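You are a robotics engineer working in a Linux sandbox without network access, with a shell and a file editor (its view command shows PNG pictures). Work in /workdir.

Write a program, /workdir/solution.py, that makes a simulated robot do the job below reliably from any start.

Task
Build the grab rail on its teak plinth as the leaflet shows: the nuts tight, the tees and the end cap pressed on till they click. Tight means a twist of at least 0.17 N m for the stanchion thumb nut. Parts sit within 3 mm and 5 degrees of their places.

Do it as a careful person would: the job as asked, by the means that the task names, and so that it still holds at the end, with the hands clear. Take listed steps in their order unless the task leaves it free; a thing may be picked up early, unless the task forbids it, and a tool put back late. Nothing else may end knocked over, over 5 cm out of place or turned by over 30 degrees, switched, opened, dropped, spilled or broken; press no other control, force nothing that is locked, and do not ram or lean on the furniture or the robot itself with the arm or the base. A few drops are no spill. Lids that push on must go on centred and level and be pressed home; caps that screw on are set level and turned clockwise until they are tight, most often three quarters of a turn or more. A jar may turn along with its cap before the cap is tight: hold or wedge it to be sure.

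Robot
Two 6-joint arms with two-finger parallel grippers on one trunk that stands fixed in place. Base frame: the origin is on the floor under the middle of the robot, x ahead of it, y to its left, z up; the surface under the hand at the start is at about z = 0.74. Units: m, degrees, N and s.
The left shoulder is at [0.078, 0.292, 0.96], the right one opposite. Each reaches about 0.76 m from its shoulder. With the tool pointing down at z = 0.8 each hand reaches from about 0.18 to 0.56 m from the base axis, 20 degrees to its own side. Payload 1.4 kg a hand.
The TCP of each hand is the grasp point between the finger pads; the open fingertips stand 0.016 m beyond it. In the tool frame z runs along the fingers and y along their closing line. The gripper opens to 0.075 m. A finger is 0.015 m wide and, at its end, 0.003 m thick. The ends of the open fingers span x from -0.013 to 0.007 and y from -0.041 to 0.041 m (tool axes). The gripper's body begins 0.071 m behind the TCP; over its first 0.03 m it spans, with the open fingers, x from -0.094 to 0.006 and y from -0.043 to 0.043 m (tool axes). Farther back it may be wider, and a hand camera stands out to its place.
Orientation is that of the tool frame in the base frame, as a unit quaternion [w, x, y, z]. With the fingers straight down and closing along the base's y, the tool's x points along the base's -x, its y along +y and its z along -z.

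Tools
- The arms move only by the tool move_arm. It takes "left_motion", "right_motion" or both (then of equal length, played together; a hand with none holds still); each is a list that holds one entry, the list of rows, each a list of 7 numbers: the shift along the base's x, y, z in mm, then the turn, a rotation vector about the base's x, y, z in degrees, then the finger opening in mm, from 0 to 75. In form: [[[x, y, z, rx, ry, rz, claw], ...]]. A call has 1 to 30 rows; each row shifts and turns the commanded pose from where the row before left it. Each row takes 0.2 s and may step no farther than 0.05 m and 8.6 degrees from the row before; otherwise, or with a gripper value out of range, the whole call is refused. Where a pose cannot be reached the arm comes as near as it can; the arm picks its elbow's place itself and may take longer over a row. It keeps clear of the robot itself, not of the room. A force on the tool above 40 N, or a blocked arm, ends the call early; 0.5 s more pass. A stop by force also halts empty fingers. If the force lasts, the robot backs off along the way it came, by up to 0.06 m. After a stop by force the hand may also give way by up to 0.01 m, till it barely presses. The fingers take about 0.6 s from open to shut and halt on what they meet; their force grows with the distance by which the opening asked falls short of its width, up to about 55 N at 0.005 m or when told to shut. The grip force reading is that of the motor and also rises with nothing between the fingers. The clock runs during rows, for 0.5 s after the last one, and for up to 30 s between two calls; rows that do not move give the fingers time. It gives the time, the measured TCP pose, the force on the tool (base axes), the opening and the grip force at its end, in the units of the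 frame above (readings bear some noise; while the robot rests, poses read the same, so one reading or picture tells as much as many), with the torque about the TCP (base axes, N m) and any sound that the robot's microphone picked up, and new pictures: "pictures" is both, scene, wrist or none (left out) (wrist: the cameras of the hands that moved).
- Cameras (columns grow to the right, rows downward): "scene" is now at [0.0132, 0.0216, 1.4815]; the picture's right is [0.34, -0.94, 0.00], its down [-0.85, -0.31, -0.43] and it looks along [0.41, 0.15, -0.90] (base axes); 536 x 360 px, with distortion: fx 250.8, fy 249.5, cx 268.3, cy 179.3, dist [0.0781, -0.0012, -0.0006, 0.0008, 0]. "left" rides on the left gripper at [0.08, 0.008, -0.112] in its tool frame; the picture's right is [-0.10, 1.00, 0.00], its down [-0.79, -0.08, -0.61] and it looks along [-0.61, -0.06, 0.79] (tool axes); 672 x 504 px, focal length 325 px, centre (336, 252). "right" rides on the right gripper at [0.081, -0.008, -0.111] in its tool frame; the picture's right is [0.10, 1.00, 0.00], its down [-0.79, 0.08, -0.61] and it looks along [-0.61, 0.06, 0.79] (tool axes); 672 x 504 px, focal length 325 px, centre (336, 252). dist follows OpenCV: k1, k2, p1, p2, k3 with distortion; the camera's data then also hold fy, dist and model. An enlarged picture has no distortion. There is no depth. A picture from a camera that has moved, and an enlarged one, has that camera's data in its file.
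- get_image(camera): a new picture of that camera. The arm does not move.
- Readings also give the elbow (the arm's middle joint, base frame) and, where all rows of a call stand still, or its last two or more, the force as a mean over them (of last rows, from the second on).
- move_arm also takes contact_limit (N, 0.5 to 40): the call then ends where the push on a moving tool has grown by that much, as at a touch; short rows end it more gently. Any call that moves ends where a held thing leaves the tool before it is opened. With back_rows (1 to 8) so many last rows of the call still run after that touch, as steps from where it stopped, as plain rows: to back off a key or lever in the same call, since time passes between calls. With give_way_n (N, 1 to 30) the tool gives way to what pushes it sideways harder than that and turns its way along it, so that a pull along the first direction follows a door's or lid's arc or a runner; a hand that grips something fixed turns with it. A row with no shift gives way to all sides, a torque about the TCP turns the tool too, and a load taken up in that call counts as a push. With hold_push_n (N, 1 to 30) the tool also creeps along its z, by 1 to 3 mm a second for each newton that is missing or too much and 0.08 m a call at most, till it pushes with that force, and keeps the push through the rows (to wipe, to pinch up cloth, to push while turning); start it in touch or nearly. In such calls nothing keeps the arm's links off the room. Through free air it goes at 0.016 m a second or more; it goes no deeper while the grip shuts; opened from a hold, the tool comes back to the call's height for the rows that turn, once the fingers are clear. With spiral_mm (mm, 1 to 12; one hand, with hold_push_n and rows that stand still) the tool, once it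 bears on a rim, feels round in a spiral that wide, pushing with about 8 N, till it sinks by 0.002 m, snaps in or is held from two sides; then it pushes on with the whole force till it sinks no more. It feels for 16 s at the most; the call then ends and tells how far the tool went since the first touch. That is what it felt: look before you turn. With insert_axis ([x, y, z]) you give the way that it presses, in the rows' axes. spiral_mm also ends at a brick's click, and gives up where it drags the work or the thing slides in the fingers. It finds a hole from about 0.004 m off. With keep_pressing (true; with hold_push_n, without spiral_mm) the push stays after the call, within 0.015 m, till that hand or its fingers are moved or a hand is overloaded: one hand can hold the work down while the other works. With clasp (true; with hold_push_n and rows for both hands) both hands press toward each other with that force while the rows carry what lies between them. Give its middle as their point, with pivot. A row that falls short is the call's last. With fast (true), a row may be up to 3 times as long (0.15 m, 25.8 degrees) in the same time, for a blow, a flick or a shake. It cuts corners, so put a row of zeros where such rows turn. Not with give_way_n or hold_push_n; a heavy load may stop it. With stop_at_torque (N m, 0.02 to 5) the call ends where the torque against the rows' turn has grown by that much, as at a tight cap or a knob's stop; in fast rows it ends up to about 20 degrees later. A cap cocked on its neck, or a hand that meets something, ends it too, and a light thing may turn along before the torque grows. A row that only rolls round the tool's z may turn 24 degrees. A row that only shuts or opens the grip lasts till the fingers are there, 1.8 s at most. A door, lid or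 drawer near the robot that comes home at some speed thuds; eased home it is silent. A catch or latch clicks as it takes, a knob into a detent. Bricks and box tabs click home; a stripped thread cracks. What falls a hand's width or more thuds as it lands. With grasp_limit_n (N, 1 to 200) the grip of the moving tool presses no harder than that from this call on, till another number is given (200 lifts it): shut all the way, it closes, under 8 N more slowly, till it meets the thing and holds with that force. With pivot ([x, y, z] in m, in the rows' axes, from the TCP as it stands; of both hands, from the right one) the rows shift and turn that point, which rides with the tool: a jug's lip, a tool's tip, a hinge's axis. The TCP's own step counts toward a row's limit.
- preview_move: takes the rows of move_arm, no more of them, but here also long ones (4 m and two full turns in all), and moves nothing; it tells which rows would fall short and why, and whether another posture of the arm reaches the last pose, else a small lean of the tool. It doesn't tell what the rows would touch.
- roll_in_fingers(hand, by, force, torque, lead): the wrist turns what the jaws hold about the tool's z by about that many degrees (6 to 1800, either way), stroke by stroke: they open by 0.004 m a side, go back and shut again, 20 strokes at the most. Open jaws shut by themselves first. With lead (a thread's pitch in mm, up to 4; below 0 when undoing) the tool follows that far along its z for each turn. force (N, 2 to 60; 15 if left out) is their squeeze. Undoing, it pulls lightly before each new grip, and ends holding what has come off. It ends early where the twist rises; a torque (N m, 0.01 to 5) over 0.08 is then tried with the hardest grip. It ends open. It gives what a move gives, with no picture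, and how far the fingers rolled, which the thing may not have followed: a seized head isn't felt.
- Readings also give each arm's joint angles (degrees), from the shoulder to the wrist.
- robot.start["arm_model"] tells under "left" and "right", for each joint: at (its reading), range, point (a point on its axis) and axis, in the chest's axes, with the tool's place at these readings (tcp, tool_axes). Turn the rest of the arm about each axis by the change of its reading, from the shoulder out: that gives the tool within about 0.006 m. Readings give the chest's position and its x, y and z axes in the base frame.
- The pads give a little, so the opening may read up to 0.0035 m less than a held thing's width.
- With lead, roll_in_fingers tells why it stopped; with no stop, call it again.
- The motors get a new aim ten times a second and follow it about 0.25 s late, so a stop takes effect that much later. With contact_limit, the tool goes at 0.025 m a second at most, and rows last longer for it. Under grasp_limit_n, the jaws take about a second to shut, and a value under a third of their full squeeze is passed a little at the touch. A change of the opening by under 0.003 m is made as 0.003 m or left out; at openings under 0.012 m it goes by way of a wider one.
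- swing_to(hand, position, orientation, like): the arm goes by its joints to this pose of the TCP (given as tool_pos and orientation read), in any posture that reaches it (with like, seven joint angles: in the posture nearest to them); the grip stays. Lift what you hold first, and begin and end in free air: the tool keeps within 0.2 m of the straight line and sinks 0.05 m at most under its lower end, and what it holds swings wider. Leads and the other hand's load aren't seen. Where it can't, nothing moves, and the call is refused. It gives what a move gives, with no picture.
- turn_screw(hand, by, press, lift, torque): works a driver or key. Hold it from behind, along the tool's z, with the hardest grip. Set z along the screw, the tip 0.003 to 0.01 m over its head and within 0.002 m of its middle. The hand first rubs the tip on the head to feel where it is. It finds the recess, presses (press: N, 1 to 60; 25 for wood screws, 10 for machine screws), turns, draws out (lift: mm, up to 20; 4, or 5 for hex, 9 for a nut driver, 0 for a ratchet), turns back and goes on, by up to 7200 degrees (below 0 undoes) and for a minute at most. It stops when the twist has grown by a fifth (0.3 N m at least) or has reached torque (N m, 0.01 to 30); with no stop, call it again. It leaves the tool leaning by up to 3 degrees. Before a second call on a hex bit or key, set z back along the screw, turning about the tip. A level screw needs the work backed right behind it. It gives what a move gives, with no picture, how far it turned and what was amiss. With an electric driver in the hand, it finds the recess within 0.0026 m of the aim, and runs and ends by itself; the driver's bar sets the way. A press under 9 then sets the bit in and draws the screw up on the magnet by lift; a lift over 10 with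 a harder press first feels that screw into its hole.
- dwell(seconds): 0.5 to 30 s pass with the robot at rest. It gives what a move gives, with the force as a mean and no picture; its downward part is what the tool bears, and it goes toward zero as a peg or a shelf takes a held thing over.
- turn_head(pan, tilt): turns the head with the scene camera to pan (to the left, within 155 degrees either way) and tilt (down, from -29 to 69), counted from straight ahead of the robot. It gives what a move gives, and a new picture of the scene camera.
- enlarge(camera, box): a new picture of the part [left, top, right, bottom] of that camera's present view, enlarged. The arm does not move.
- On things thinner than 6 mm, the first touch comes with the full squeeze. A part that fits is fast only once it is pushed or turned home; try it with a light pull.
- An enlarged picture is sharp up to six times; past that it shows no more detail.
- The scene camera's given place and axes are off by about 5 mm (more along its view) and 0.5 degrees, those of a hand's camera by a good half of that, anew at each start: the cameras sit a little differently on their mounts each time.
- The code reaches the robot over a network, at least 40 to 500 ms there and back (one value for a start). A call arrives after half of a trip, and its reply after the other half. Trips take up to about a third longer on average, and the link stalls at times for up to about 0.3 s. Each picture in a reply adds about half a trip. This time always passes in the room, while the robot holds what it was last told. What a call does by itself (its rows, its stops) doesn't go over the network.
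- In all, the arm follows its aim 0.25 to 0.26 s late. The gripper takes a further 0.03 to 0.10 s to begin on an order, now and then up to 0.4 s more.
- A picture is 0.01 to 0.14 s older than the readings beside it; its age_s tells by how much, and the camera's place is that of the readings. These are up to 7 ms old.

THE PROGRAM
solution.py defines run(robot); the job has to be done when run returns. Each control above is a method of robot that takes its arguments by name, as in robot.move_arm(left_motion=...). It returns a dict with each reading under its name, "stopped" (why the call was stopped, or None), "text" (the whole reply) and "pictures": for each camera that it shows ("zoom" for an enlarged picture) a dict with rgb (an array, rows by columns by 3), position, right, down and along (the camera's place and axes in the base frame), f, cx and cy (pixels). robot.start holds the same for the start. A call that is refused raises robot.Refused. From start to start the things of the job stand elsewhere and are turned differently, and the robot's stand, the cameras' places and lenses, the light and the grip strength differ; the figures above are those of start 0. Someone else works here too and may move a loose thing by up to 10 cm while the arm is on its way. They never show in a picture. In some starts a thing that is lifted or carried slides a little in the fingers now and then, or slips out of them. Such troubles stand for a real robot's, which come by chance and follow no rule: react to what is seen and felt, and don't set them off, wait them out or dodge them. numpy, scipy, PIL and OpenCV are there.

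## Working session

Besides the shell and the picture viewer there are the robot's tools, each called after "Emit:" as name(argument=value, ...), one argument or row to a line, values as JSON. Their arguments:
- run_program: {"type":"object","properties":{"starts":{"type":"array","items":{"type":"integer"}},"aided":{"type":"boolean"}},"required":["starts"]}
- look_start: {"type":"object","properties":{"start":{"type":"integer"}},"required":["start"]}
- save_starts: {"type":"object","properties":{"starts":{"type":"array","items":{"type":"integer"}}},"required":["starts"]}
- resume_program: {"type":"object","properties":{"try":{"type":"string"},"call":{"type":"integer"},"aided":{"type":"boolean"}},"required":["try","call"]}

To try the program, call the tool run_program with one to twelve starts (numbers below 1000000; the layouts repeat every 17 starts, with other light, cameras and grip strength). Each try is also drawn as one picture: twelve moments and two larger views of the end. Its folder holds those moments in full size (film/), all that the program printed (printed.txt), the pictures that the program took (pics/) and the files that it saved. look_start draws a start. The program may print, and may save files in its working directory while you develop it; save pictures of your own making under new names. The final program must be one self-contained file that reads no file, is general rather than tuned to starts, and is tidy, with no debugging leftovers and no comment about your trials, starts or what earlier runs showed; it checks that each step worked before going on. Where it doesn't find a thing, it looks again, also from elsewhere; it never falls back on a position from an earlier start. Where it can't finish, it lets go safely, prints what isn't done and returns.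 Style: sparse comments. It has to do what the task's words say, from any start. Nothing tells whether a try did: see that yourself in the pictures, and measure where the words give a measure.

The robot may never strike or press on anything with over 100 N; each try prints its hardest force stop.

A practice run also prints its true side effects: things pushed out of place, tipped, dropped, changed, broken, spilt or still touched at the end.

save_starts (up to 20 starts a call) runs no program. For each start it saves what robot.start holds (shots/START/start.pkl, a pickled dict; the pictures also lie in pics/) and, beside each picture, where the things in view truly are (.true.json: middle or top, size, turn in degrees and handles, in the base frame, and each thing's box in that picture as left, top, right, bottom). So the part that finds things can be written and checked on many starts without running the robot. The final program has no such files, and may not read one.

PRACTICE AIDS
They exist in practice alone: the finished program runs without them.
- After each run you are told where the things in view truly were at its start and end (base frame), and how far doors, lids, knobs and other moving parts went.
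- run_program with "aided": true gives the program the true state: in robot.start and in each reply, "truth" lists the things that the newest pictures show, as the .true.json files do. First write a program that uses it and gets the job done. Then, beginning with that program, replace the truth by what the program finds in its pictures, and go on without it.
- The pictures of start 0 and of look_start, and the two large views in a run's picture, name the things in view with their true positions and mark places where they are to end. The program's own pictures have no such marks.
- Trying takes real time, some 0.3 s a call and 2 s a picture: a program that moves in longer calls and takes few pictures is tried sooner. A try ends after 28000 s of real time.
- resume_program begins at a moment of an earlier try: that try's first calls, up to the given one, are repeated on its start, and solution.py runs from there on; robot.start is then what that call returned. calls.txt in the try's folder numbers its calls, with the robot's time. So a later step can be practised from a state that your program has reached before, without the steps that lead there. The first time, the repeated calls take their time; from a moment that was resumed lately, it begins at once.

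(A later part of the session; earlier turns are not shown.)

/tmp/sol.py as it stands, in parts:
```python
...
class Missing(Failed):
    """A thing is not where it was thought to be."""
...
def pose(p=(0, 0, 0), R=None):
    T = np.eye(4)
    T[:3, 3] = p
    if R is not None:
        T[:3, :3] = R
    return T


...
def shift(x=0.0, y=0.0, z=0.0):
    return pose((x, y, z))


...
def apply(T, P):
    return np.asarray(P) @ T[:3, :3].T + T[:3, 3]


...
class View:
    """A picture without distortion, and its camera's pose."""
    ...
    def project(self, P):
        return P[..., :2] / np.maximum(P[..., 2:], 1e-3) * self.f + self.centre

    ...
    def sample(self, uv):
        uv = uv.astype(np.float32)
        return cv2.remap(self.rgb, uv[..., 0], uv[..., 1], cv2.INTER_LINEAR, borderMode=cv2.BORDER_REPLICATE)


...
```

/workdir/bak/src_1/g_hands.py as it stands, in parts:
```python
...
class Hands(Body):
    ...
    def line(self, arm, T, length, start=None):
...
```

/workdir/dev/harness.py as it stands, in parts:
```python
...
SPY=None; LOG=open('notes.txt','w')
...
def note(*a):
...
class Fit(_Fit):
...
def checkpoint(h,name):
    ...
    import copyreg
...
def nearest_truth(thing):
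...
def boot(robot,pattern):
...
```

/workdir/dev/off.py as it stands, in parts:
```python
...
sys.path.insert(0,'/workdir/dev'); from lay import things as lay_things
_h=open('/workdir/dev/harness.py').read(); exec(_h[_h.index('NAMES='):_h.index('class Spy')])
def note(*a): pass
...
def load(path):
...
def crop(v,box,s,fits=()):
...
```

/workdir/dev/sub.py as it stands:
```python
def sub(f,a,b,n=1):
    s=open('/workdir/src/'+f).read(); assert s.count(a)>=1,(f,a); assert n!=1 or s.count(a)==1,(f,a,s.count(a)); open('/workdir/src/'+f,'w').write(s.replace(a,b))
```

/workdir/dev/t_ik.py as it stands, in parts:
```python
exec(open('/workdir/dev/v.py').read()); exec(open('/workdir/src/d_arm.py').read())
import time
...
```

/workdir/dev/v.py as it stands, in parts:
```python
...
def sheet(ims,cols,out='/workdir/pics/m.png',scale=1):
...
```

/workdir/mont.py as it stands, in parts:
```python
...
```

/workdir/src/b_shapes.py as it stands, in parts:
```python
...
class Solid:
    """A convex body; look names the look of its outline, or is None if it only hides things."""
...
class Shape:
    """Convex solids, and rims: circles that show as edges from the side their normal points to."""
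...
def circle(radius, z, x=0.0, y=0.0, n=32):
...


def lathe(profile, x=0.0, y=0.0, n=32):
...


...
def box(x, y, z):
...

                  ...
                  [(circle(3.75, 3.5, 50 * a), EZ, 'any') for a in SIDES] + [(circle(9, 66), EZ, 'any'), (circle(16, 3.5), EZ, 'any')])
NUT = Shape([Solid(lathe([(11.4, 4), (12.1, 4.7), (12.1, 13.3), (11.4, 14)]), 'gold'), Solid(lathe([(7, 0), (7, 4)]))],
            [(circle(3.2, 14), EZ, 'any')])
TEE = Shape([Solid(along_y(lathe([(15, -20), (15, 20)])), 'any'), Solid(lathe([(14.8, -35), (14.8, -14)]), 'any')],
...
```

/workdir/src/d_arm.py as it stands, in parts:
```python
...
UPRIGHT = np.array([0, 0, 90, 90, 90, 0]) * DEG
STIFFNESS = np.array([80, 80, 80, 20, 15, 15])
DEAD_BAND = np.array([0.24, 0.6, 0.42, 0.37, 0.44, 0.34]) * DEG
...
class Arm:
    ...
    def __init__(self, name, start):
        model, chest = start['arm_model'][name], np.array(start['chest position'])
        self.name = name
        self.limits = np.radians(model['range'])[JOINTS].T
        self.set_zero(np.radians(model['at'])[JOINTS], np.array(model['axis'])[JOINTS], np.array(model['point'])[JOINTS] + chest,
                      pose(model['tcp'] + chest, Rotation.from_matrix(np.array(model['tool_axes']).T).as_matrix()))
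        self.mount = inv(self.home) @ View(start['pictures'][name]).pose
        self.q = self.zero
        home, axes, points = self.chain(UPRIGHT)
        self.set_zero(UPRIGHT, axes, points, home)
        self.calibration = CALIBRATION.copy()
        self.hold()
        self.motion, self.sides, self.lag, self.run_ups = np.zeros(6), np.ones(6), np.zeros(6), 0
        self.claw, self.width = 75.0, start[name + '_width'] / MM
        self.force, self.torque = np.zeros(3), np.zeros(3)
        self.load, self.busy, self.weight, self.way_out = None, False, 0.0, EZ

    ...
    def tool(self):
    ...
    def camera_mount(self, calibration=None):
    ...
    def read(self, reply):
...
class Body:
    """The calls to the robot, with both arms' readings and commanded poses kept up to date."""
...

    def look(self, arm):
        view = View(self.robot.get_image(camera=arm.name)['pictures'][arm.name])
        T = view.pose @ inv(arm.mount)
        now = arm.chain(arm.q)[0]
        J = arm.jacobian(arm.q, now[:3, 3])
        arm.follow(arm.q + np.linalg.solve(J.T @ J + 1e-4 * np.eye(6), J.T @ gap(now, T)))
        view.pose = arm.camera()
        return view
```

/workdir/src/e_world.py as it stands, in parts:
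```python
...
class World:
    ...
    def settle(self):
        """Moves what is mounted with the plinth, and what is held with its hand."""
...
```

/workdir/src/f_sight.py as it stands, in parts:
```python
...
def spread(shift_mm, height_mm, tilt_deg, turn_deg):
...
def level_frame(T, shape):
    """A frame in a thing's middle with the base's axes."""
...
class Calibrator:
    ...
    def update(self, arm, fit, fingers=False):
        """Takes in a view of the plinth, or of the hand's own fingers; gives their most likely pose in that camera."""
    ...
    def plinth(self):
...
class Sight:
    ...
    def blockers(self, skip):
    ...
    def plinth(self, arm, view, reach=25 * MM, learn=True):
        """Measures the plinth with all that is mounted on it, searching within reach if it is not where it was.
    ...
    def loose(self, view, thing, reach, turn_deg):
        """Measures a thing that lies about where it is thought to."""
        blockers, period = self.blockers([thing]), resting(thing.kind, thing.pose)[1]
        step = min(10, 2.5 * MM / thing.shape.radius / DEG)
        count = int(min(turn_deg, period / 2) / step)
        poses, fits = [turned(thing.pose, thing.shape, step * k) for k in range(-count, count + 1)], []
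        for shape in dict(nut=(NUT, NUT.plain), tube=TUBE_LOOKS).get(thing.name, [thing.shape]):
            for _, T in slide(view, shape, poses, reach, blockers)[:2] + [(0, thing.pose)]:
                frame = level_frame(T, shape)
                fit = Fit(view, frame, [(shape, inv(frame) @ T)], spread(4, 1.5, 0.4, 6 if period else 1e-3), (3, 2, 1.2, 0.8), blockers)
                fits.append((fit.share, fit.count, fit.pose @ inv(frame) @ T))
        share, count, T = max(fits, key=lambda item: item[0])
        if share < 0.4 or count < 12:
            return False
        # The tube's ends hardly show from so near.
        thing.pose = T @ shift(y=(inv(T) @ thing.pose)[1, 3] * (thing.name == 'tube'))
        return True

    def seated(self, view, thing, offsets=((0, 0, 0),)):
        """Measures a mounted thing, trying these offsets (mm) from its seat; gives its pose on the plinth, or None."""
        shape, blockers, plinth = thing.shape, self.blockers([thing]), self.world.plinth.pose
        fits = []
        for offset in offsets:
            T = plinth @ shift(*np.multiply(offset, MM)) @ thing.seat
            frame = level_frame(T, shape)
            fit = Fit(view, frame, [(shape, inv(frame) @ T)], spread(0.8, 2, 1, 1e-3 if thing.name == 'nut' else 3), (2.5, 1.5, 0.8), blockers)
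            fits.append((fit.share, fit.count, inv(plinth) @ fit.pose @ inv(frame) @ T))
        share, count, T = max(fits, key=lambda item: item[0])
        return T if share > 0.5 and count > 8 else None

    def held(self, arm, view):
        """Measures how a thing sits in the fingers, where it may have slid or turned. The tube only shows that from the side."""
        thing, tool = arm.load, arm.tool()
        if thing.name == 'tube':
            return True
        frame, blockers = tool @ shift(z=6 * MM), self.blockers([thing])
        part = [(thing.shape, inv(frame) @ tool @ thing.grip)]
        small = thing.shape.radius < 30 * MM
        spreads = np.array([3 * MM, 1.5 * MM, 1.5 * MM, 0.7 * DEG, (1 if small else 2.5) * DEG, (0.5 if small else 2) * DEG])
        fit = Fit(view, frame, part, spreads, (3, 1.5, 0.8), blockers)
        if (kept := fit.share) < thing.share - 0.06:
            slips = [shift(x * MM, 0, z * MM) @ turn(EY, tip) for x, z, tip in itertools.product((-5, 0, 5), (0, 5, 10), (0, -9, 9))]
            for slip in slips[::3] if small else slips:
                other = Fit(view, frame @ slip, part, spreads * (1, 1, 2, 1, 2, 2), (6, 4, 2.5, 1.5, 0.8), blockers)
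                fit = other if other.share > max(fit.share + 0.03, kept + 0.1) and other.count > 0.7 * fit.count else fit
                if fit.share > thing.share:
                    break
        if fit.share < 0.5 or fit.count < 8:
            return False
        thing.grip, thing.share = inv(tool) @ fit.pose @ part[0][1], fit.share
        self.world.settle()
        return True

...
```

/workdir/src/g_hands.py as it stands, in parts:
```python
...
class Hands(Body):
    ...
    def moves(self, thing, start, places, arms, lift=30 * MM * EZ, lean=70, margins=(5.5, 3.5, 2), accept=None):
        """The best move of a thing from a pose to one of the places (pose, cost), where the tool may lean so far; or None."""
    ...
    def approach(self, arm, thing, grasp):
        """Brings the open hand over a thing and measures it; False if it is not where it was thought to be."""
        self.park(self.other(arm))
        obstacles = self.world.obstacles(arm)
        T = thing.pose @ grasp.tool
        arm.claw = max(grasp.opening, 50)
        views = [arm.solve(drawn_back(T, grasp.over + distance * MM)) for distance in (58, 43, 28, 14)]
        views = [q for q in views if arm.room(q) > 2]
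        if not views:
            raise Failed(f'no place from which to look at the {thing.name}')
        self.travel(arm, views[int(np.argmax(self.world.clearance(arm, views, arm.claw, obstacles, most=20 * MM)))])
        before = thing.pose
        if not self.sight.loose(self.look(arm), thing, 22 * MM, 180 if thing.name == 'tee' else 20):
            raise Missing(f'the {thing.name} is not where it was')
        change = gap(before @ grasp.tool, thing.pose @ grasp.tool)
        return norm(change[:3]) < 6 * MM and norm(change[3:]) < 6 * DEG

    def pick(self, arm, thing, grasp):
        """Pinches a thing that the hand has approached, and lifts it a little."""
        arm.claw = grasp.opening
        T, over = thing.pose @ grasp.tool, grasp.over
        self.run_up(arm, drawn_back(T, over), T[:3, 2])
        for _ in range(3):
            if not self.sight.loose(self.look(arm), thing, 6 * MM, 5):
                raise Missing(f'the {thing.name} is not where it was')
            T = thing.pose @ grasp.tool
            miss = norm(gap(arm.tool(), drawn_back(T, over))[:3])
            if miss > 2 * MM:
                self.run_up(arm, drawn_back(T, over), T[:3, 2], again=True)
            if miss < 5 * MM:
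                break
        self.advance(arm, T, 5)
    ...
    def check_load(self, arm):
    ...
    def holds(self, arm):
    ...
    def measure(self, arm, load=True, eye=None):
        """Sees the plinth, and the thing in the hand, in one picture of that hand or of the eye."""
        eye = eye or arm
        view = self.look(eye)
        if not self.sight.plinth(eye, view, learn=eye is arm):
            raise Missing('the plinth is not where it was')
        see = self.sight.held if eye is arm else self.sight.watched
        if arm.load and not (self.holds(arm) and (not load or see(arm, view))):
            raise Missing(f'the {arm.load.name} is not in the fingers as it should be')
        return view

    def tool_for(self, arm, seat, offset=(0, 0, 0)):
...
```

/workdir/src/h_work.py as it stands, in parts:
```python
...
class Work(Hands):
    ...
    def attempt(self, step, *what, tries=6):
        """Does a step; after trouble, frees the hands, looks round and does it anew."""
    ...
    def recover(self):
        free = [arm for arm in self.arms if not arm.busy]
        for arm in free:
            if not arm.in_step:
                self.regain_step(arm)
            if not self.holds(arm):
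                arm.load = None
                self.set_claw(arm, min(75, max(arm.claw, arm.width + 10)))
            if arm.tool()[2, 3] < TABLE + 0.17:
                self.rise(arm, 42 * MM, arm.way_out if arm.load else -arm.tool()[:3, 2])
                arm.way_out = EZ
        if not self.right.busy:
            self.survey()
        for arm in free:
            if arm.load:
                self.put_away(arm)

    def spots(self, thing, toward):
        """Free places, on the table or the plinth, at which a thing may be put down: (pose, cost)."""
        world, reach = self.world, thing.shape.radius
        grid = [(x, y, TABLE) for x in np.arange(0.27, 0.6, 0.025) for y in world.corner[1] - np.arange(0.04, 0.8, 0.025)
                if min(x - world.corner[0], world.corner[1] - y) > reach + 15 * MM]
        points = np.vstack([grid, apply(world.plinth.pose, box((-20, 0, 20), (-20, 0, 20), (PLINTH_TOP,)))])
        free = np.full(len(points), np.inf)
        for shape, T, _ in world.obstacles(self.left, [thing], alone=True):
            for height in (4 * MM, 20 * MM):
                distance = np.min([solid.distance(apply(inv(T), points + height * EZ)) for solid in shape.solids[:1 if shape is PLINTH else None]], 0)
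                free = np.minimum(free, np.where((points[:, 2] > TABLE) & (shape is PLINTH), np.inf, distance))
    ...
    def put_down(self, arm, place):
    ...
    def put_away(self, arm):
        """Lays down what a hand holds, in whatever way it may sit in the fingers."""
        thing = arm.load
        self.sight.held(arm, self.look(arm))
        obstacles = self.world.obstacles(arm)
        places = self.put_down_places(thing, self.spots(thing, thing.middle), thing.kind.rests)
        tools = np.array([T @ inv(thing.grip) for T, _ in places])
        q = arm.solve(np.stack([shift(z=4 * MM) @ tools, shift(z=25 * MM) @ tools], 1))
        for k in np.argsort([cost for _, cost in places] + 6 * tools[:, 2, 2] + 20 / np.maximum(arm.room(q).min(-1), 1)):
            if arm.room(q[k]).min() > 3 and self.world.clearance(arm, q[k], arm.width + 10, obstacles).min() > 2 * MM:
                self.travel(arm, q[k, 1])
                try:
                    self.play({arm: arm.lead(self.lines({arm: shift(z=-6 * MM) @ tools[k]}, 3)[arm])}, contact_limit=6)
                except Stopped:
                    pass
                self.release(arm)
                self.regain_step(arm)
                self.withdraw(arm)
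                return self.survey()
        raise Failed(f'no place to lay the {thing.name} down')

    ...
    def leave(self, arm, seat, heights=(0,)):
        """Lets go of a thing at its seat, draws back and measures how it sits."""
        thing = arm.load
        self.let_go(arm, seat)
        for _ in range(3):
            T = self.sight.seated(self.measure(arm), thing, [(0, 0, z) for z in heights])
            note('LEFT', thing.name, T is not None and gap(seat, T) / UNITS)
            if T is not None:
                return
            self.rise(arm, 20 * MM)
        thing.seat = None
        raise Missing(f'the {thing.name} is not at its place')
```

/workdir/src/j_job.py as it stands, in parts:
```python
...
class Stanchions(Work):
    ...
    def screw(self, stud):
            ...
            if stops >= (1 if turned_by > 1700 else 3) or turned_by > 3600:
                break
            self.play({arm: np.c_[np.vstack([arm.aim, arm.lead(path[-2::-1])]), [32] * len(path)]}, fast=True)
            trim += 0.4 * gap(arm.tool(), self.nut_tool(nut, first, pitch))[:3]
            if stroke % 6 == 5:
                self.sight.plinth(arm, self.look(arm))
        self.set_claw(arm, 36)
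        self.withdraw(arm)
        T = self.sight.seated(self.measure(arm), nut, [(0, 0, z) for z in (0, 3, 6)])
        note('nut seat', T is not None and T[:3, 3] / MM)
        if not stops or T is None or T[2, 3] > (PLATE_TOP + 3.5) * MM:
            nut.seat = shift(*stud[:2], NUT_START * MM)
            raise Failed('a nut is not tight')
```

Emit:
resume_program(
  try="052_start7",
  call=262,
  aided=true,
)

```text
start 7: the program ran to its end; ended at 536 s after 29 calls; force stops 0; side effects: wj rail nut3 is still touched; picture: runs/053_start7/film.png
truly, at the start (base frame, m): teak plinth middle [0.429, 0.027, 0.763], turned -97.0 degrees; stanchion pad middle [0.453, 0.221, 0.744], turned -91.0 degrees; rail stanchion middle [0.41, 0.319, 0.773], turned 124.0 degrees; stanchion pad middle [0.528, -0.174, 0.744], turned -98.0 degrees; rail stanchion middle [0.438, -0.248, 0.773], turned -89.0 degrees; leather grip middle [0.622, 0.028, 0.769], turned 179.0 degrees; grab rail tube middle [0.564, 0.037, 0.764], turned 179.0 degrees; tee fitting middle [0.531, 0.332, 0.755], turned -27.0 degrees; tee fitting middle [0.584, -0.27, 0.755], turned -152.0 degrees; stanchion thumb nut middle [0.596, 0.245, 0.747], turned 30.0 degrees; stanchion thumb nut middle [0.646, 0.255, 0.747], turned 72.0 degrees; stanchion thumb nut middle [0.759, -0.186, 0.747], turned 155.0 degrees; stanchion thumb nut middle [0.458, -0.302, 0.747], turned 110.0 degrees; rail end cap middle [0.654, -0.191, 0.753], turned -56.0 degrees; teal vinyl pleat middle [0.39, -0.418, 0.756], turned 0.0 degrees; blue vinyl bolster middle [0.475, -0.418, 0.759], turned 0.0 degrees
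truly, at the end (base frame, m): teak plinth middle [0.429, 0.027, 0.763], turned -97.0 degrees; stanchion pad middle [0.44, 0.126, 0.767], turned -97.0 degrees; rail stanchion middle [0.441, 0.125, 0.804], turned 83.0 degrees; stanchion pad middle [0.416, -0.072, 0.767], turned -97.0 degrees; rail stanchion middle [0.416, -0.072, 0.804], turned -97.0 degrees; leather grip middle [0.622, 0.028, 0.769], turned 179.0 degrees; grab rail tube middle [0.564, 0.037, 0.764], turned 179.0 degrees; tee fitting middle [0.531, 0.332, 0.755], turned -27.0 degrees; tee fitting middle [0.584, -0.27, 0.755], turned -152.0 degrees; stanchion thumb nut middle [0.391, 0.132, 0.782], turned -87.0 degrees; stanchion thumb nut middle [0.49, 0.12, 0.782], turned 34.0 degrees; stanchion thumb nut middle [0.759, -0.186, 0.747], turned 155.0 degrees; stanchion thumb nut middle [0.469, -0.077, 0.793], turned 84.0 degrees; rail end cap middle [0.654, -0.191, 0.753], turned -56.0 degrees; tube rest middle [0.593, 0.028, 0.755], turned -91.0 degrees; blue vinyl bolster middle [0.475, -0.418, 0.759], turned 0.0 degrees
```

```bash
cd /workdir; ls runs/053_start7 runs/053_start7/pics; cat runs/053_start7/notes.txt | cut -c1-150; python3 mont.py pics/m.png 3 0.8 $(ls runs/053_start7/pics/*zoom*.png)
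```

```text
runs/053_start7:
all.txt
calls.txt
ck_z266.pkl
ck_z269.pkl
ck_z272.pkl
ck_z279.pkl
ck_z282.pkl
ck_z285.pkl
ck_z288.pkl
ck_z291.pkl
film
film.png
fits
lag.txt
notes.txt
pics
printed.txt
solution.py
z266.pkl
z269.pkl
z272.pkl
z279.pkl
z282.pkl
z285.pkl
z288.pkl
z291.pkl

runs/053_start7/pics:
305_left.json
305_left.png
308_right.json
308_right.png
309_zoom.json
309_zoom.png
311_right.json
311_right.png
312_zoom.json
312_zoom.png
314_right.json
314_right.png
315_zoom.json
315_zoom.png
322_right.json
322_right.png
323_zoom.json
323_zoom.png
325_right.json
325_right.png
326_zoom.json
326_zoom.png
328_right.json
328_right.png
329_zoom.json
329_zoom.png
331_right.json
331_right.png
332_zoom.json
332_zoom.png
334_right.json
334_right.png
335_zoom.json
335_zoom.png
[266 512s] CHECKPOINT z266 266
[269 514s] CHECKPOINT z269 269
[272 518s] CHECKPOINT z272 272
[274 522s] pick nut [0.4 0.1 0.4] [ 0.2 -1.2  1.3] [  2.2  44.3  94.3  38.1  85.5 -46. ]
[279 526s] CHECKPOINT z279 279
[282 528s] CHECKPOINT z282 282
[282 528s] line_up 0 [-1.4 -0.3  8.7] [ 0.2 -0.2  0.3]
[285 531s] CHECKPOINT z285 285
[285 531s] line_up 1 [-1.7 -2.1  6.1] [ 0.4 -0.3  0.1]
[288 534s] CHECKPOINT z288 288
[288 534s] line_up 2 [0.9 0.  8.1] [-0.  -0.2 -0.2]
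[291 536s] CHECKPOINT z291 291
[291 536s] ENTRY 8.187352108406078
```

View /workdir/pics/m.png

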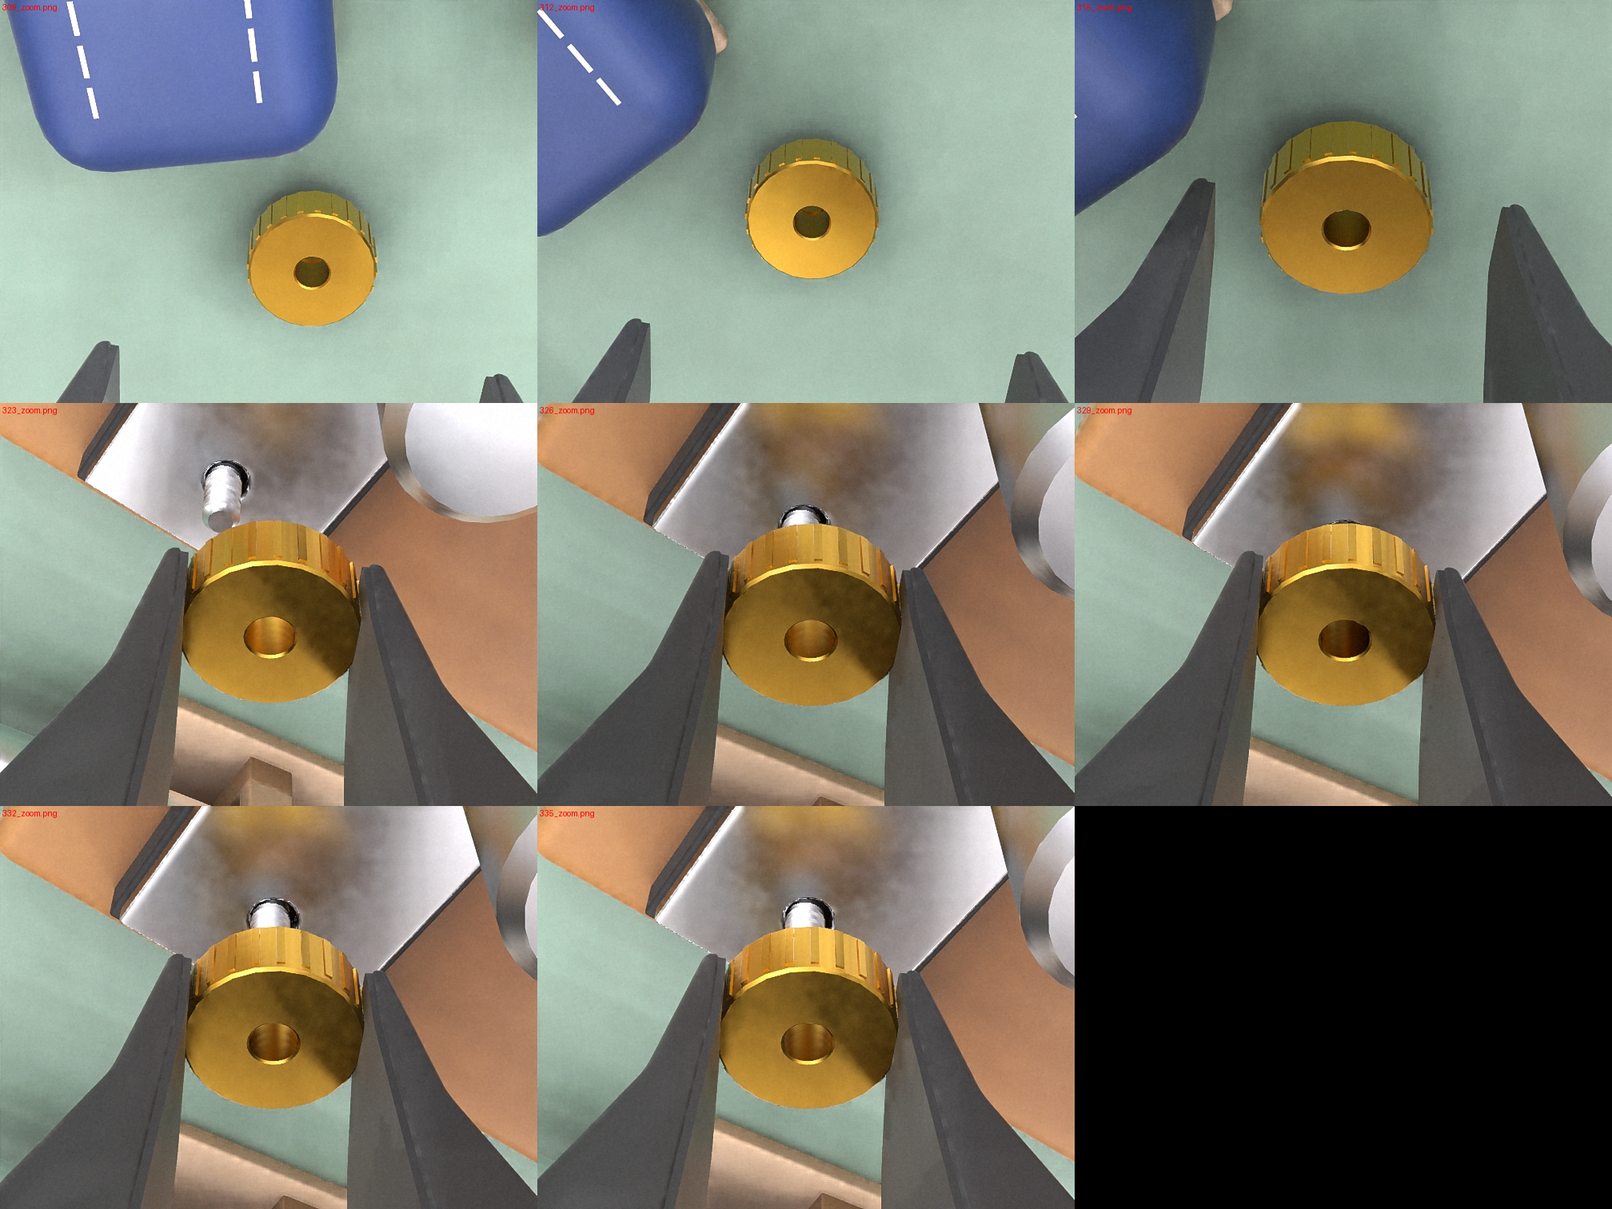

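```bash
cd /workdir && cat dev/v.py | head -40; cat > dev/z1.py <<'EOF'
exec(open('/workdir/dev/off.py').read())
np.set_printoptions(precision=2,suppress=True,linewidth=200)
def zload(run,n):
    name,T,v,zs,t,P=pickle.load(open(f'/workdir/runs/{run}/z{n}.pkl','rb'))
    def mk(d):
        v=View.__new__(View); v.__dict__.update(d); v.rgb=v.rgb.astype(np.float32); return v
    h=load(f'{run}/ck_z{n}.pkl')
    return h,getattr(h,name),T,mk(v),mk(zs[0]),t,P
if __name__=='__main__':
  ims=[]
  for n in (266,269,272,279,282,285,288,291):
    h,arm,T,v,z,t,P=zload('053_start7',n)
    if n==266: print(t,P,z.f,z.size,z.centre)
    thing=arm.load or h.target
    bl=h.sight.blockers([thing])
    if n==266: h.sight.loose(v,thing,22*MM,20); T=thing.pose
    fr=level_frame(T,NUT)
    f=Fit(z,fr,[(NUT,inv(fr)@T)],spread(4,4,1,1e-3),(3,1.5,.8,.4,.25),bl)
    T2=f.pose@inv(fr)@T
    print(n,'share %.2f'%f.share,(T2-T)[:3,3]/MM,(inv(h.world.plinth.pose)@T2)[:3,3]/MM,np.sqrt(np.diag(f.covariance))/UNITS, (inv(arm.tool())@T2)[:3,3]/MM)
    c=z.project(apply(inv(z.pose),T2[:3,3]+7*MM*EZ)).astype(int)
    ims.append(crop(z,np.array([c[0]-130,c[1]-130,c[0]+130,c[1]+130]),2,[f]))
  sheet(ims,4)
EOF
python3 dev/z1.py
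```

```text
import sys,pickle,json,glob,time
for _f in sorted(glob.glob('/workdir/src/*.py')): exec(compile(open(_f).read(),_f,'exec'))
from PIL import Image
np.set_printoptions(precision=2,suppress=True,linewidth=220)
def draw(fit,s=1,im=None):
    v=fit.view
    if im is None: im=cv2.resize(v.rgb.astype(np.uint8),None,fx=s,fy=s,interpolation=cv2.INTER_CUBIC)
    uv=v.project(apply(fit.seen,fit.points)); e=fit.errors(fit.x)
    for p,nn,ee,ww in zip(uv,fit.normals,e,fit.weight):
        a=(p+.5)*s-.5; ok=ww>.3 and abs(ee)<2*fit.scale
        cv2.circle(im,tuple((a*16).astype(int)),16,(0,255,0) if ok else (255,0,255),-1,cv2.LINE_AA,4)
    return im
def sheet(ims,cols,out='/workdir/pics/m.png',scale=1):
    h=max(i.shape[0] for i in ims);w=max(i.shape[1] for i in ims);rows=(len(ims)+cols-1)//cols
    W=np.zeros((h*rows,w*cols,3),np.uint8)
    for i,im in enumerate(ims): W[i//cols*h:i//cols*h+im.shape[0],i%cols*w:i%cols*w+im.shape[1]]=im
    if scale!=1: W=cv2.resize(W,None,fx=scale,fy=scale,interpolation=cv2.INTER_AREA)
    Image.fromarray(W).save(out)
def plot(series,w=300,h=220,lines=True,title=''):
    im=np.full((h,w,3),255,np.uint8); S=[(np.arange(len(s)),np.asarray(s)) if not isinstance(s,tuple) else s for s in series]
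    X=np.concatenate([s[0] for s in S]);Y=np.concatenate([s[1] for s in S]);x0,x1,y0,y1=X.min(),X.max()+1e-9,Y.min(),Y.max()+1e-9
    f=lambda x,y:(int(35+(x-x0)/(x1-x0)*(w-42)),int(h-15-(y-y0)/(y1-y0)*(h-25)))
    for y in np.linspace(y0,y1,5): cv2.line(im,f(x0,y),f(x1,y),(225,)*3);cv2.putText(im,'%.2f'%y,(0,f(x0,y)[1]+3),0,.33,(0,0,0))
    for x in np.linspace(x0,x1,4): cv2.putText(im,'%.2f'%x,(min(f(x,y0)[0]-10,w-32),h-3),0,.33,(0,0,0))
    for (xs,ys),c in zip(S,[(0,0,0),(0,0,255),(255,0,0),(0,160,0),(200,0,200),(200,140,0)]):
        P=[f(x,y) for x,y in zip(xs,ys)]
        for p in P: cv2.circle(im,p,2,c,-1)
        if lines: cv2.polylines(im,[np.array(P)],False,c)
    cv2.putText(im,title,(40,12),0,.4,(0,0,0)); return im
{'name': 'stanchion thumb nut', 'centre': [0.458, -0.302, 0.747], 'size': [0.025, 0.025, 0.014], 'yaw': 110.0, 'tilt': 0, 'foot_top_z': [0.74, 0.754]} {'name': 'teak plinth', 'centre': [0.429, 0.027, 0.763], 'size': [0.28, 0.144, 0.046], 'yaw': -97.0, 'tilt': 0, 'foot_top_z': [0.74, 0.786]} 1300.7 [672 504] [368. 632.]
266 share 0.87 [-0.3  -2.44  5.12] [  64.38 -329.35    5.46] [0.04 0.17 0.29 0.54 0.54 0.  ] [-7.01  3.85 87.92]
269 share 0.80 [-1.59 -1.35  5.42] [  62.98 -328.39    5.77] [0.1  0.12 0.28 0.57 0.61 0.  ] [-1.55 -2.66 86.34]
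272 share 0.72 [-1.36 -1.7   3.22] [  63.13 -328.32    3.83] [0.08 0.11 0.17 0.38 0.44 0.  ] [ 0.28 -1.14 31.15]
279 share 0.85 [-0.19 -0.22  0.77] [ 43.89 -97.07  64.59] [0.13 0.08 0.2  0.39 0.36 0.  ] [ 0.98 -0.13 19.57]
282 share 0.78 [-0.24  0.01  1.01] [ 47.83 -99.45  49.81] [0.13 0.08 0.19 0.39 0.32 0.  ] [ 1.24 -0.17 19.22]
285 share 0.89 [-0.33 -0.07  1.16] [  48.36 -101.95   47.57] [0.13 0.08 0.18 0.37 0.33 0.  ] [ 1.51 -0.18 18.89]
288 share 0.86 [0.12 0.45 0.54] [ 50.68 -99.76  49.74] [0.13 0.08 0.18 0.36 0.31 0.  ] [ 1.34 -0.19 19.09]
291 share 0.84 [-0.03  0.08  0.63] [ 51.09 -99.65  49.43] [0.14 0.08 0.19 0.37 0.33 0.  ] [ 1.32 -0.2  19.14]
```

View /workdir/pics/m.png

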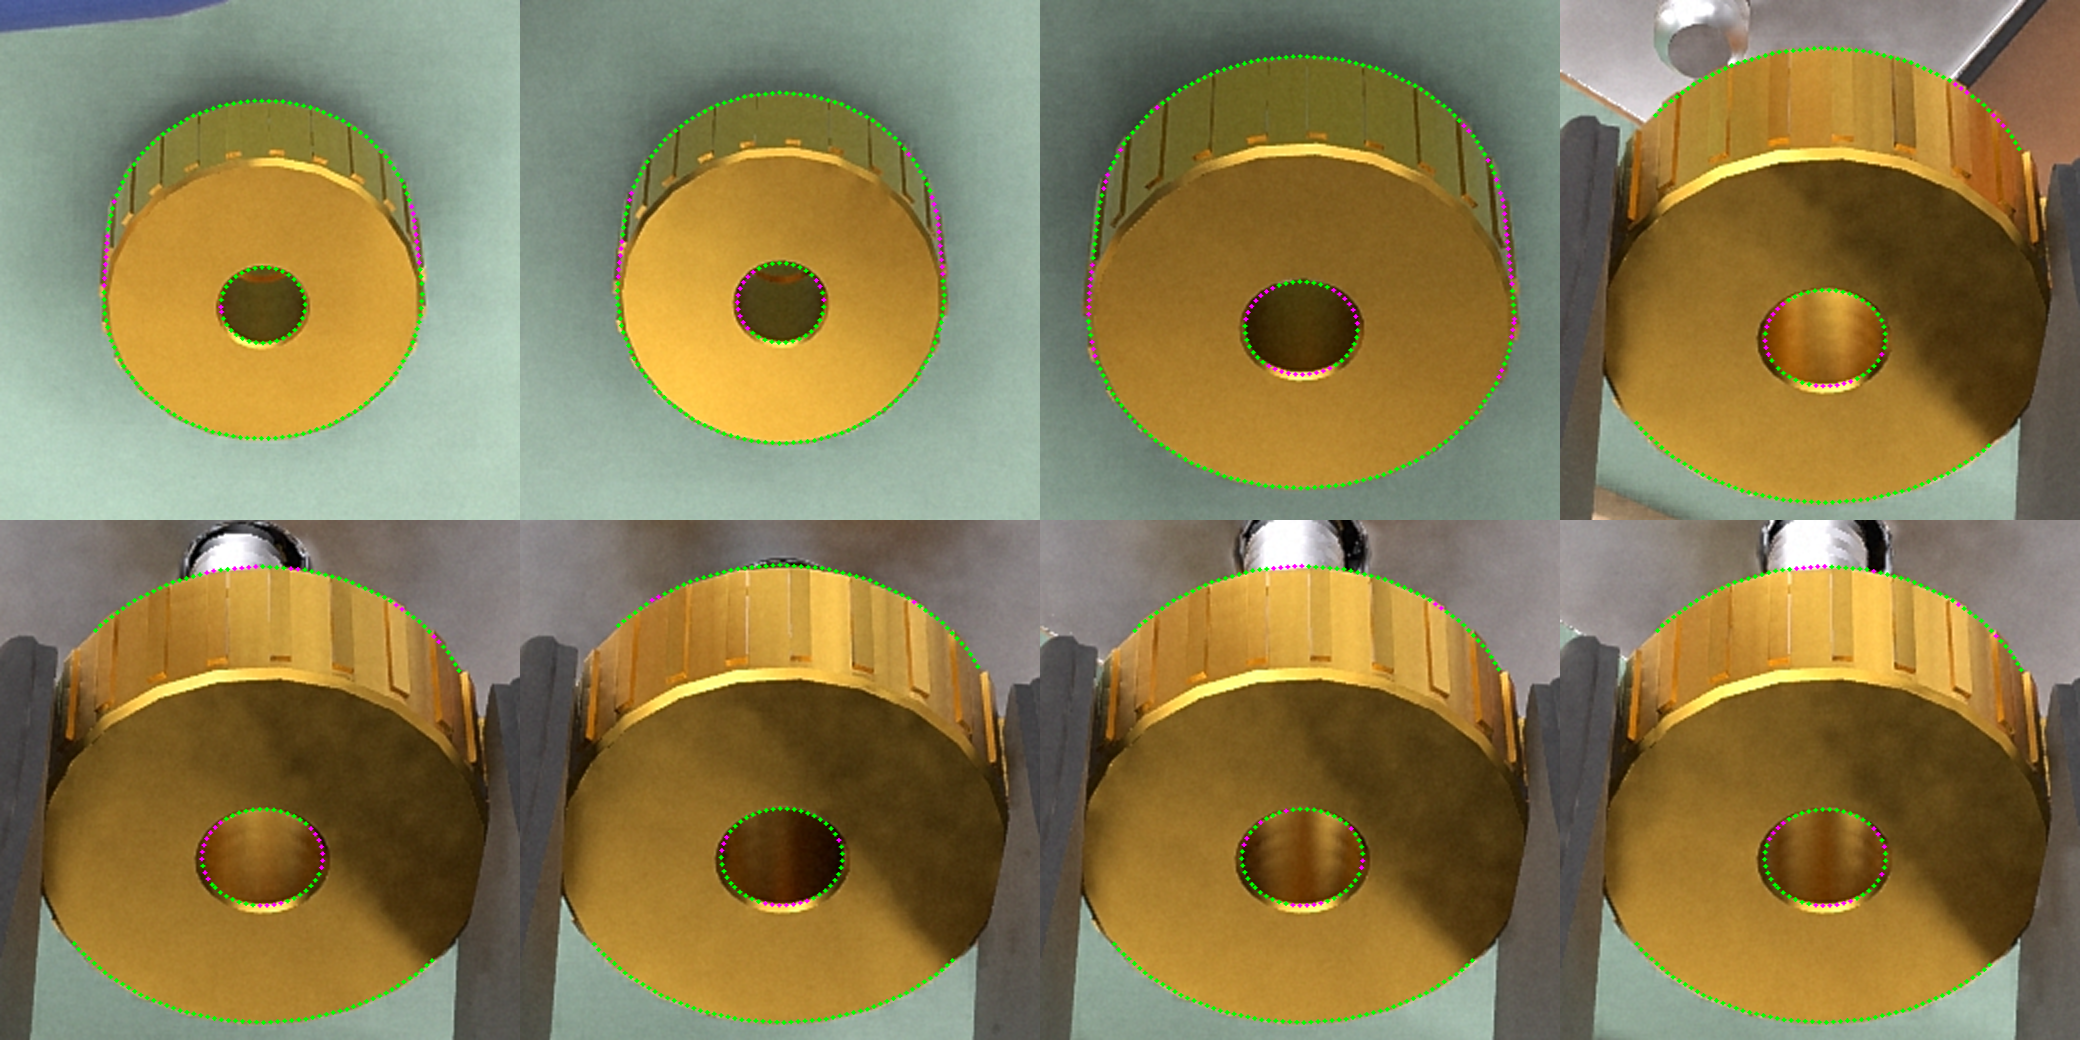

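```bash
cd /workdir && cat > dev/z2.py <<'EOF'
__name__='x'
exec(open('/workdir/dev/z1.py').read())
from scipy.optimize import least_squares
D=[]
for n in (269,272,279,291):
    h,arm,T,v,z,t,P=zload('053_start7',n)
    thing=arm.load or h.target
    bl=h.sight.blockers([thing])
    fr=level_frame(T,NUT)
    f=Fit(z,fr,[(NUT,inv(fr)@T)],spread(4,4,.3,1e-3),(3,1.5,.8,.4,.25),bl)
    T2=f.pose@inv(fr)@T
    eye=z.pose[:3,3]; ray=apply(T2,(0,0,.009))-eye
    zt={269:TABLE,272:TABLE,291:(h.world.plinth.pose@shift(.05,-.1,.046))[2,3]}.get(n)
    if n==279: zt=T2[2,3]-3.4*MM
    T3=shift(*(ray*(zt-T2[2,3])/ray[2]))@T2
    D.append((n,z,T3,bl))
    # unroll: for circles (r,z) show polar image on plane z=14 and on cylinder
    im=[]
    a=np.linspace(0,2*np.pi,720); r=np.arange(0,15,.05)
    Pp=np.stack([r[:,None]*np.cos(a),r[:,None]*np.sin(a),np.full((len(r),len(a)),14.)],-1)*MM
    pol=z.sample(z.project(apply(inv(z.pose)@T3,Pp))).astype(np.uint8).copy()
    for k in range(15): cv2.line(pol,(0,k*20),(10,k*20),(255,255,255)); 
    for k in (3,11,12): pol[k*20,::6]=255
    zz=np.arange(16,-2,-.05)
    Pc=np.stack([12.4*np.cos(a)+0*zz[:,None],12.4*np.sin(a)+0*zz[:,None],zz[:,None]+0*a],-1)*MM
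    cyl=z.sample(z.project(apply(inv(z.pose)@T3,Pc))).astype(np.uint8).copy()
    for k in (14,13,5,4,3): cyl[int((16-k)*20),::6]=255
    D[-1]+=(np.vstack([pol,cyl]),)
sheet([d[-1] for d in D],2)
EOF
python3 dev/z2.py
```

```text
(no output)
```

View /workdir/pics/m.png

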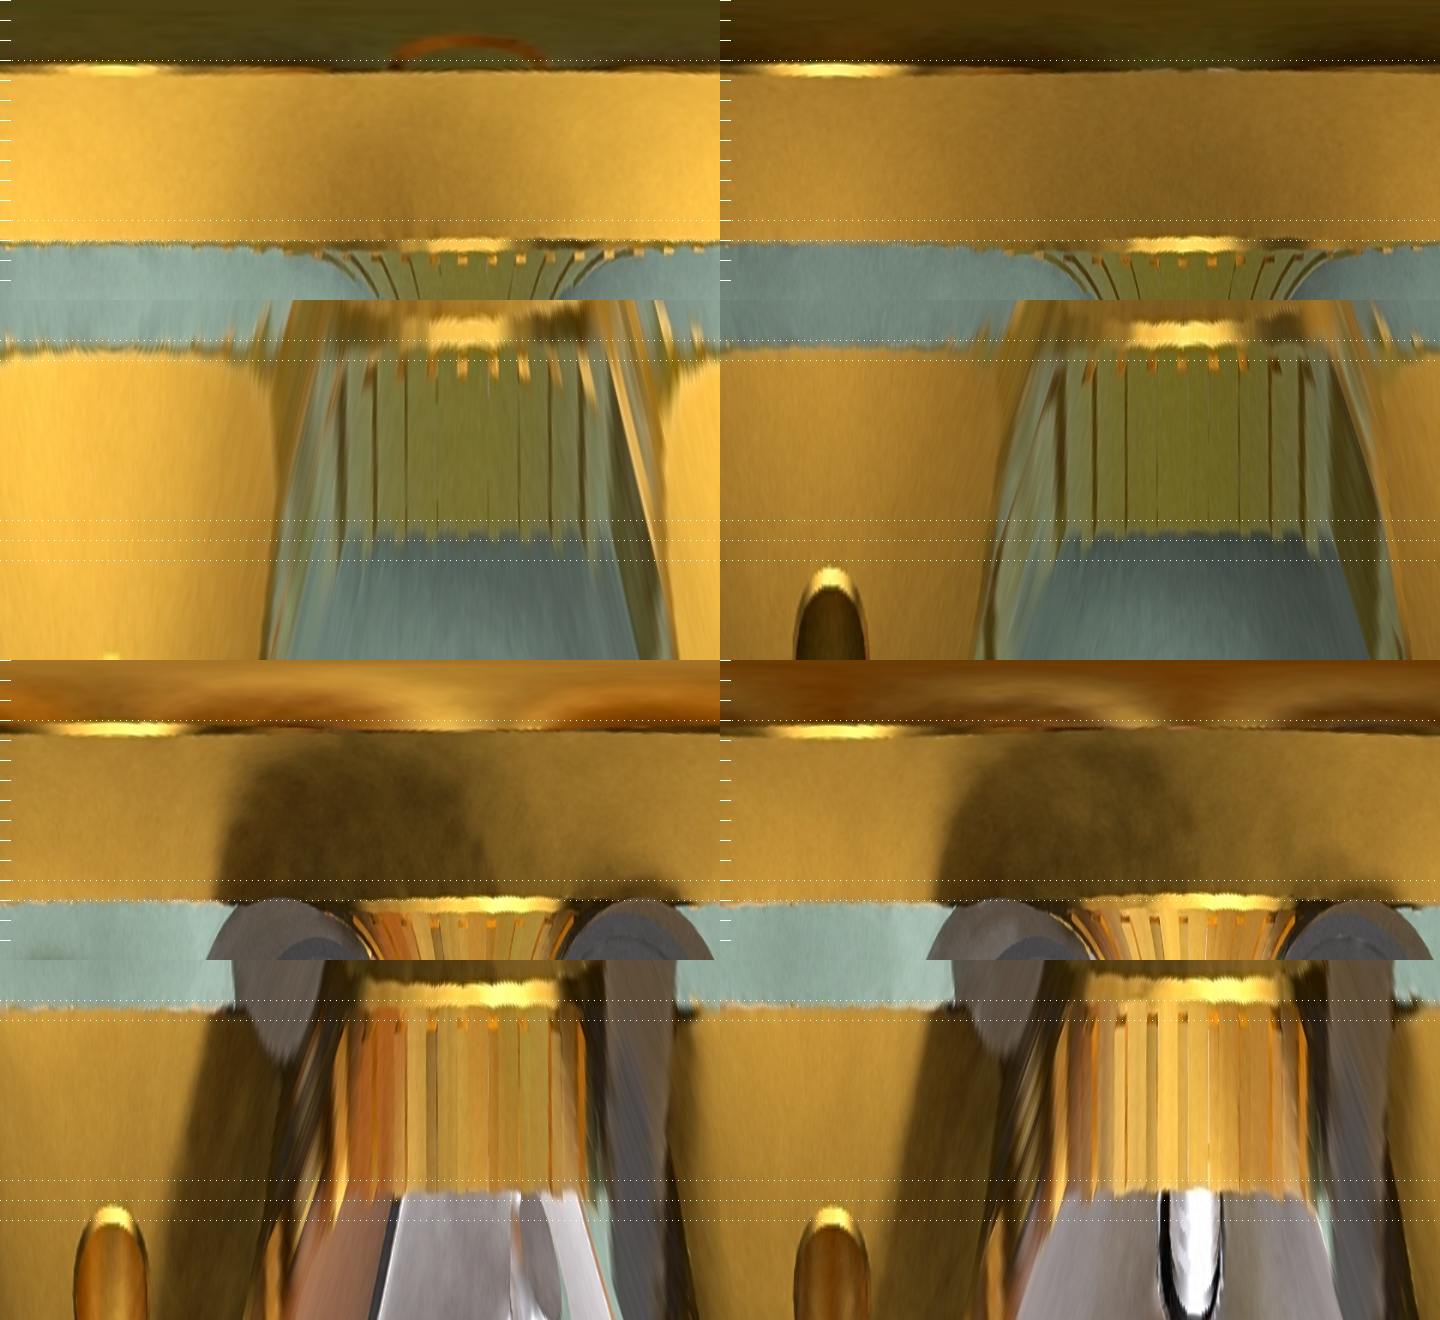

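```bash
cd /workdir && cp -r src bak/src_7 && python3 - <<'EOF'
exec(open('/workdir/dev/sub.py').read())
sub('b_shapes.py',"""NUT = Shape([Solid(lathe([(11.4, 4), (12.1, 4.7), (12.1, 13.3), (11.4, 14)]), 'gold'), Solid(lathe([(7, 0), (7, 4)]))],
            [(circle(3.2, 14), EZ, 'any')])""","""NUT = Shape([Solid(lathe([(11.95, 4), (12.45, 4.5), (12.45, 13.5), (11.95, 14)]), 'gold'), Solid(lathe([(7, 0), (7, 4)]))],
            [(circle(3.6, 14), EZ, 'any')])""")
sub('d_arm.py',"""        self.mount = inv(self.home) @ View(start['pictures'][name]).pose
""","""        self.lens = View(start['pictures'][name])
        self.mount = inv(self.home) @ self.lens.pose
""")
sub('d_arm.py',"""    def look(self, arm):
        view = View(self.robot.get_image(camera=arm.name)['pictures'][arm.name])
""","""    def look(self, arm, thing=None, margin=14 * MM):
        \"\"\"A picture of a hand's camera; of a small thing, an enlarged one.\"\"\"
        if thing and thing.shape.radius < SMALL:
            size = arm.lens.size
            middle = apply(thing.grip if thing is arm.load else inv(arm.tool()) @ thing.pose, thing.shape.middle)
            middle = apply(inv(arm.camera_mount()), middle)
            half = size * np.clip(arm.lens.f * (0.85 * thing.shape.radius + margin) / middle[2] / size[1], 1 / 8, 1 / 2)
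            centre = np.clip(arm.lens.project(middle), half, size - half)
            view = View(self.robot.enlarge(camera=arm.name, box=[*map(int, centre - half), *map(int, centre + half)])['pictures']['zoom'])
        else:
            view = View(self.robot.get_image(camera=arm.name)['pictures'][arm.name])
""")
sub('d_arm.py',"""STIFFNESS =""","""SMALL = 40 * MM
STIFFNESS =""")
sub('f_sight.py',"""spread(4, 1.5, 0.4, 6 if period else 1e-3), (3, 2, 1.2, 0.8), blockers)""","""spread(4, 1.5, 0.4, 6 if period else 1e-3), (3, 2, 1.2, 0.8, 0.4), blockers)""")
sub('f_sight.py',"""(2.5, 1.5, 0.8), blockers)
            fits.append((fit.share, fit.count, inv(plinth)""","""(2.5, 1.5, 0.8, 0.4), blockers)
            fits.append((fit.share, fit.count, inv(plinth)""")
sub('f_sight.py',"""fit = Fit(view, frame, part, spreads, (3, 1.5, 0.8), blockers)""","""fit = Fit(view, frame, part, spreads, (3, 1.5, 0.8, 0.4), blockers)""")
sub('f_sight.py',"""(6, 4, 2.5, 1.5, 0.8), blockers)""","""(6, 4, 2.5, 1.5, 0.8, 0.4), blockers)""")
sub('g_hands.py',"self.sight.loose(self.look(arm), thing, 22 * MM,","self.sight.loose(self.look(arm, thing, 28 * MM), thing, 22 * MM,")
sub('g_hands.py',"self.sight.loose(self.look(arm), thing, 6 * MM, 5)","self.sight.loose(self.look(arm, thing), thing, 6 * MM, 5)")
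sub('g_hands.py',"""        see = self.sight.held if eye is arm else self.sight.watched
        if arm.load and not (self.holds(arm) and (not load or see(arm, view))):
            raise Missing(f'the {arm.load.name} is not in the fingers as it should be')
        return view
""","""        if arm.load:
            self.check_load(arm)
            if load and arm.load.shape.radius < SMALL:
                view = self.look(arm, arm.load)
            if load and not (self.sight.held if eye is arm else self.sight.watched)(arm, view):
                raise Missing(f'the {arm.load.name} is not in the fingers as it should be')
        return view

    def seated(self, arm, thing, heights):
        \"\"\"Measures the plinth and a thing on it, which may stand at these heights (mm) over its seat; gives its pose there, or None.\"\"\"
        view = self.measure(arm)
        return self.sight.seated(self.look(arm, thing) if thing.shape.radius < SMALL else view, thing, [(0, 0, z) for z in heights])
""")
sub('h_work.py',"self.sight.held(arm, self.look(arm))","self.sight.held(arm, self.look(arm, thing))")
sub('h_work.py',"T = self.sight.seated(self.measure(arm), thing, [(0, 0, z) for z in heights])","T = self.seated(arm, thing, heights)")
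sub('j_job.py',"T = self.sight.seated(self.measure(arm), nut, [(0, 0, z) for z in (0, 3, 6)])","T = self.seated(arm, nut, (0, 3, 6))")
EOF
cat >> dev/harness.py <<'EOF'
_restore4=restore
def restore(path,robot):
    h=_restore4(path,robot)
    for a in h.arms:
        if not hasattr(a,'lens'): a.lens=View(pickle.load(open('/workdir/shots/0/start.pkl','rb'))['pictures'][a.name])
    return h
def record_zooms():
    _look=Body.look
    def look(h,arm,thing=None,*a):
        v=_look(h,arm,thing,*a)
        if thing is not None and thing.shape.radius<SMALL:
            h.world.settle(); h.target=thing; checkpoint(h,'z%d'%SPY.n); d=dict(vars(v)); d['rgb']=d['rgb'].astype(np.uint8)
            pickle.dump((arm.name,thing.pose,d,[d],nearest_truth(thing),nearest_truth(h.world.plinth)),open('z%d.pkl'%SPY.n,'wb'))
        return v
    Body.look=look
EOF
python3 -c "
exec(open('/workdir/dev/v.py').read())
print({k:round(v.shape.radius*1e3) for k,v in KINDS.items()})"
cat > solution.py <<'EOF'
import glob,traceback
for _f in sorted(glob.glob('/workdir/src/*.py'))+['/workdir/dev/harness.py']: exec(compile(open(_f).read(),_f,'exec'))
def run(robot):
    h=boot(robot,'052_start%s/ck_8.pkl'); record_zooms()
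    stud=box((50, -50), (100, -100), (0,))[[0, 2, 1, 3]][2]
    h.attempt(h.set_nut,stud,tries=1)
    note([ (t['name'],t['size']) for t in robot.truth])
    h.attempt(h.set_tee,1,tries=2)
    h.attempt(h.set_tee,-1,tries=2)
    cap=h.world.one('cap')
    m=h.moves(cap,cap.pose,[(cap.pose,0)],[h.right]); h.approach(m.arm,cap,m.grasp); h.pick(m.arm,cap,m.grasp)
    h.sight.held(m.arm,h.look(m.arm,cap))
    h.put_down(m.arm,cap.pose@FLAT if False else m.place)
EOF
```

```text
{'plinth': 159, 'rest': 114, 'leaflet': 266, 'pad': 69, 'stanchion': 74, 'nut': 19, 'tee': 35, 'cap': 24, 'grip': 79, 'tube': 144}
```

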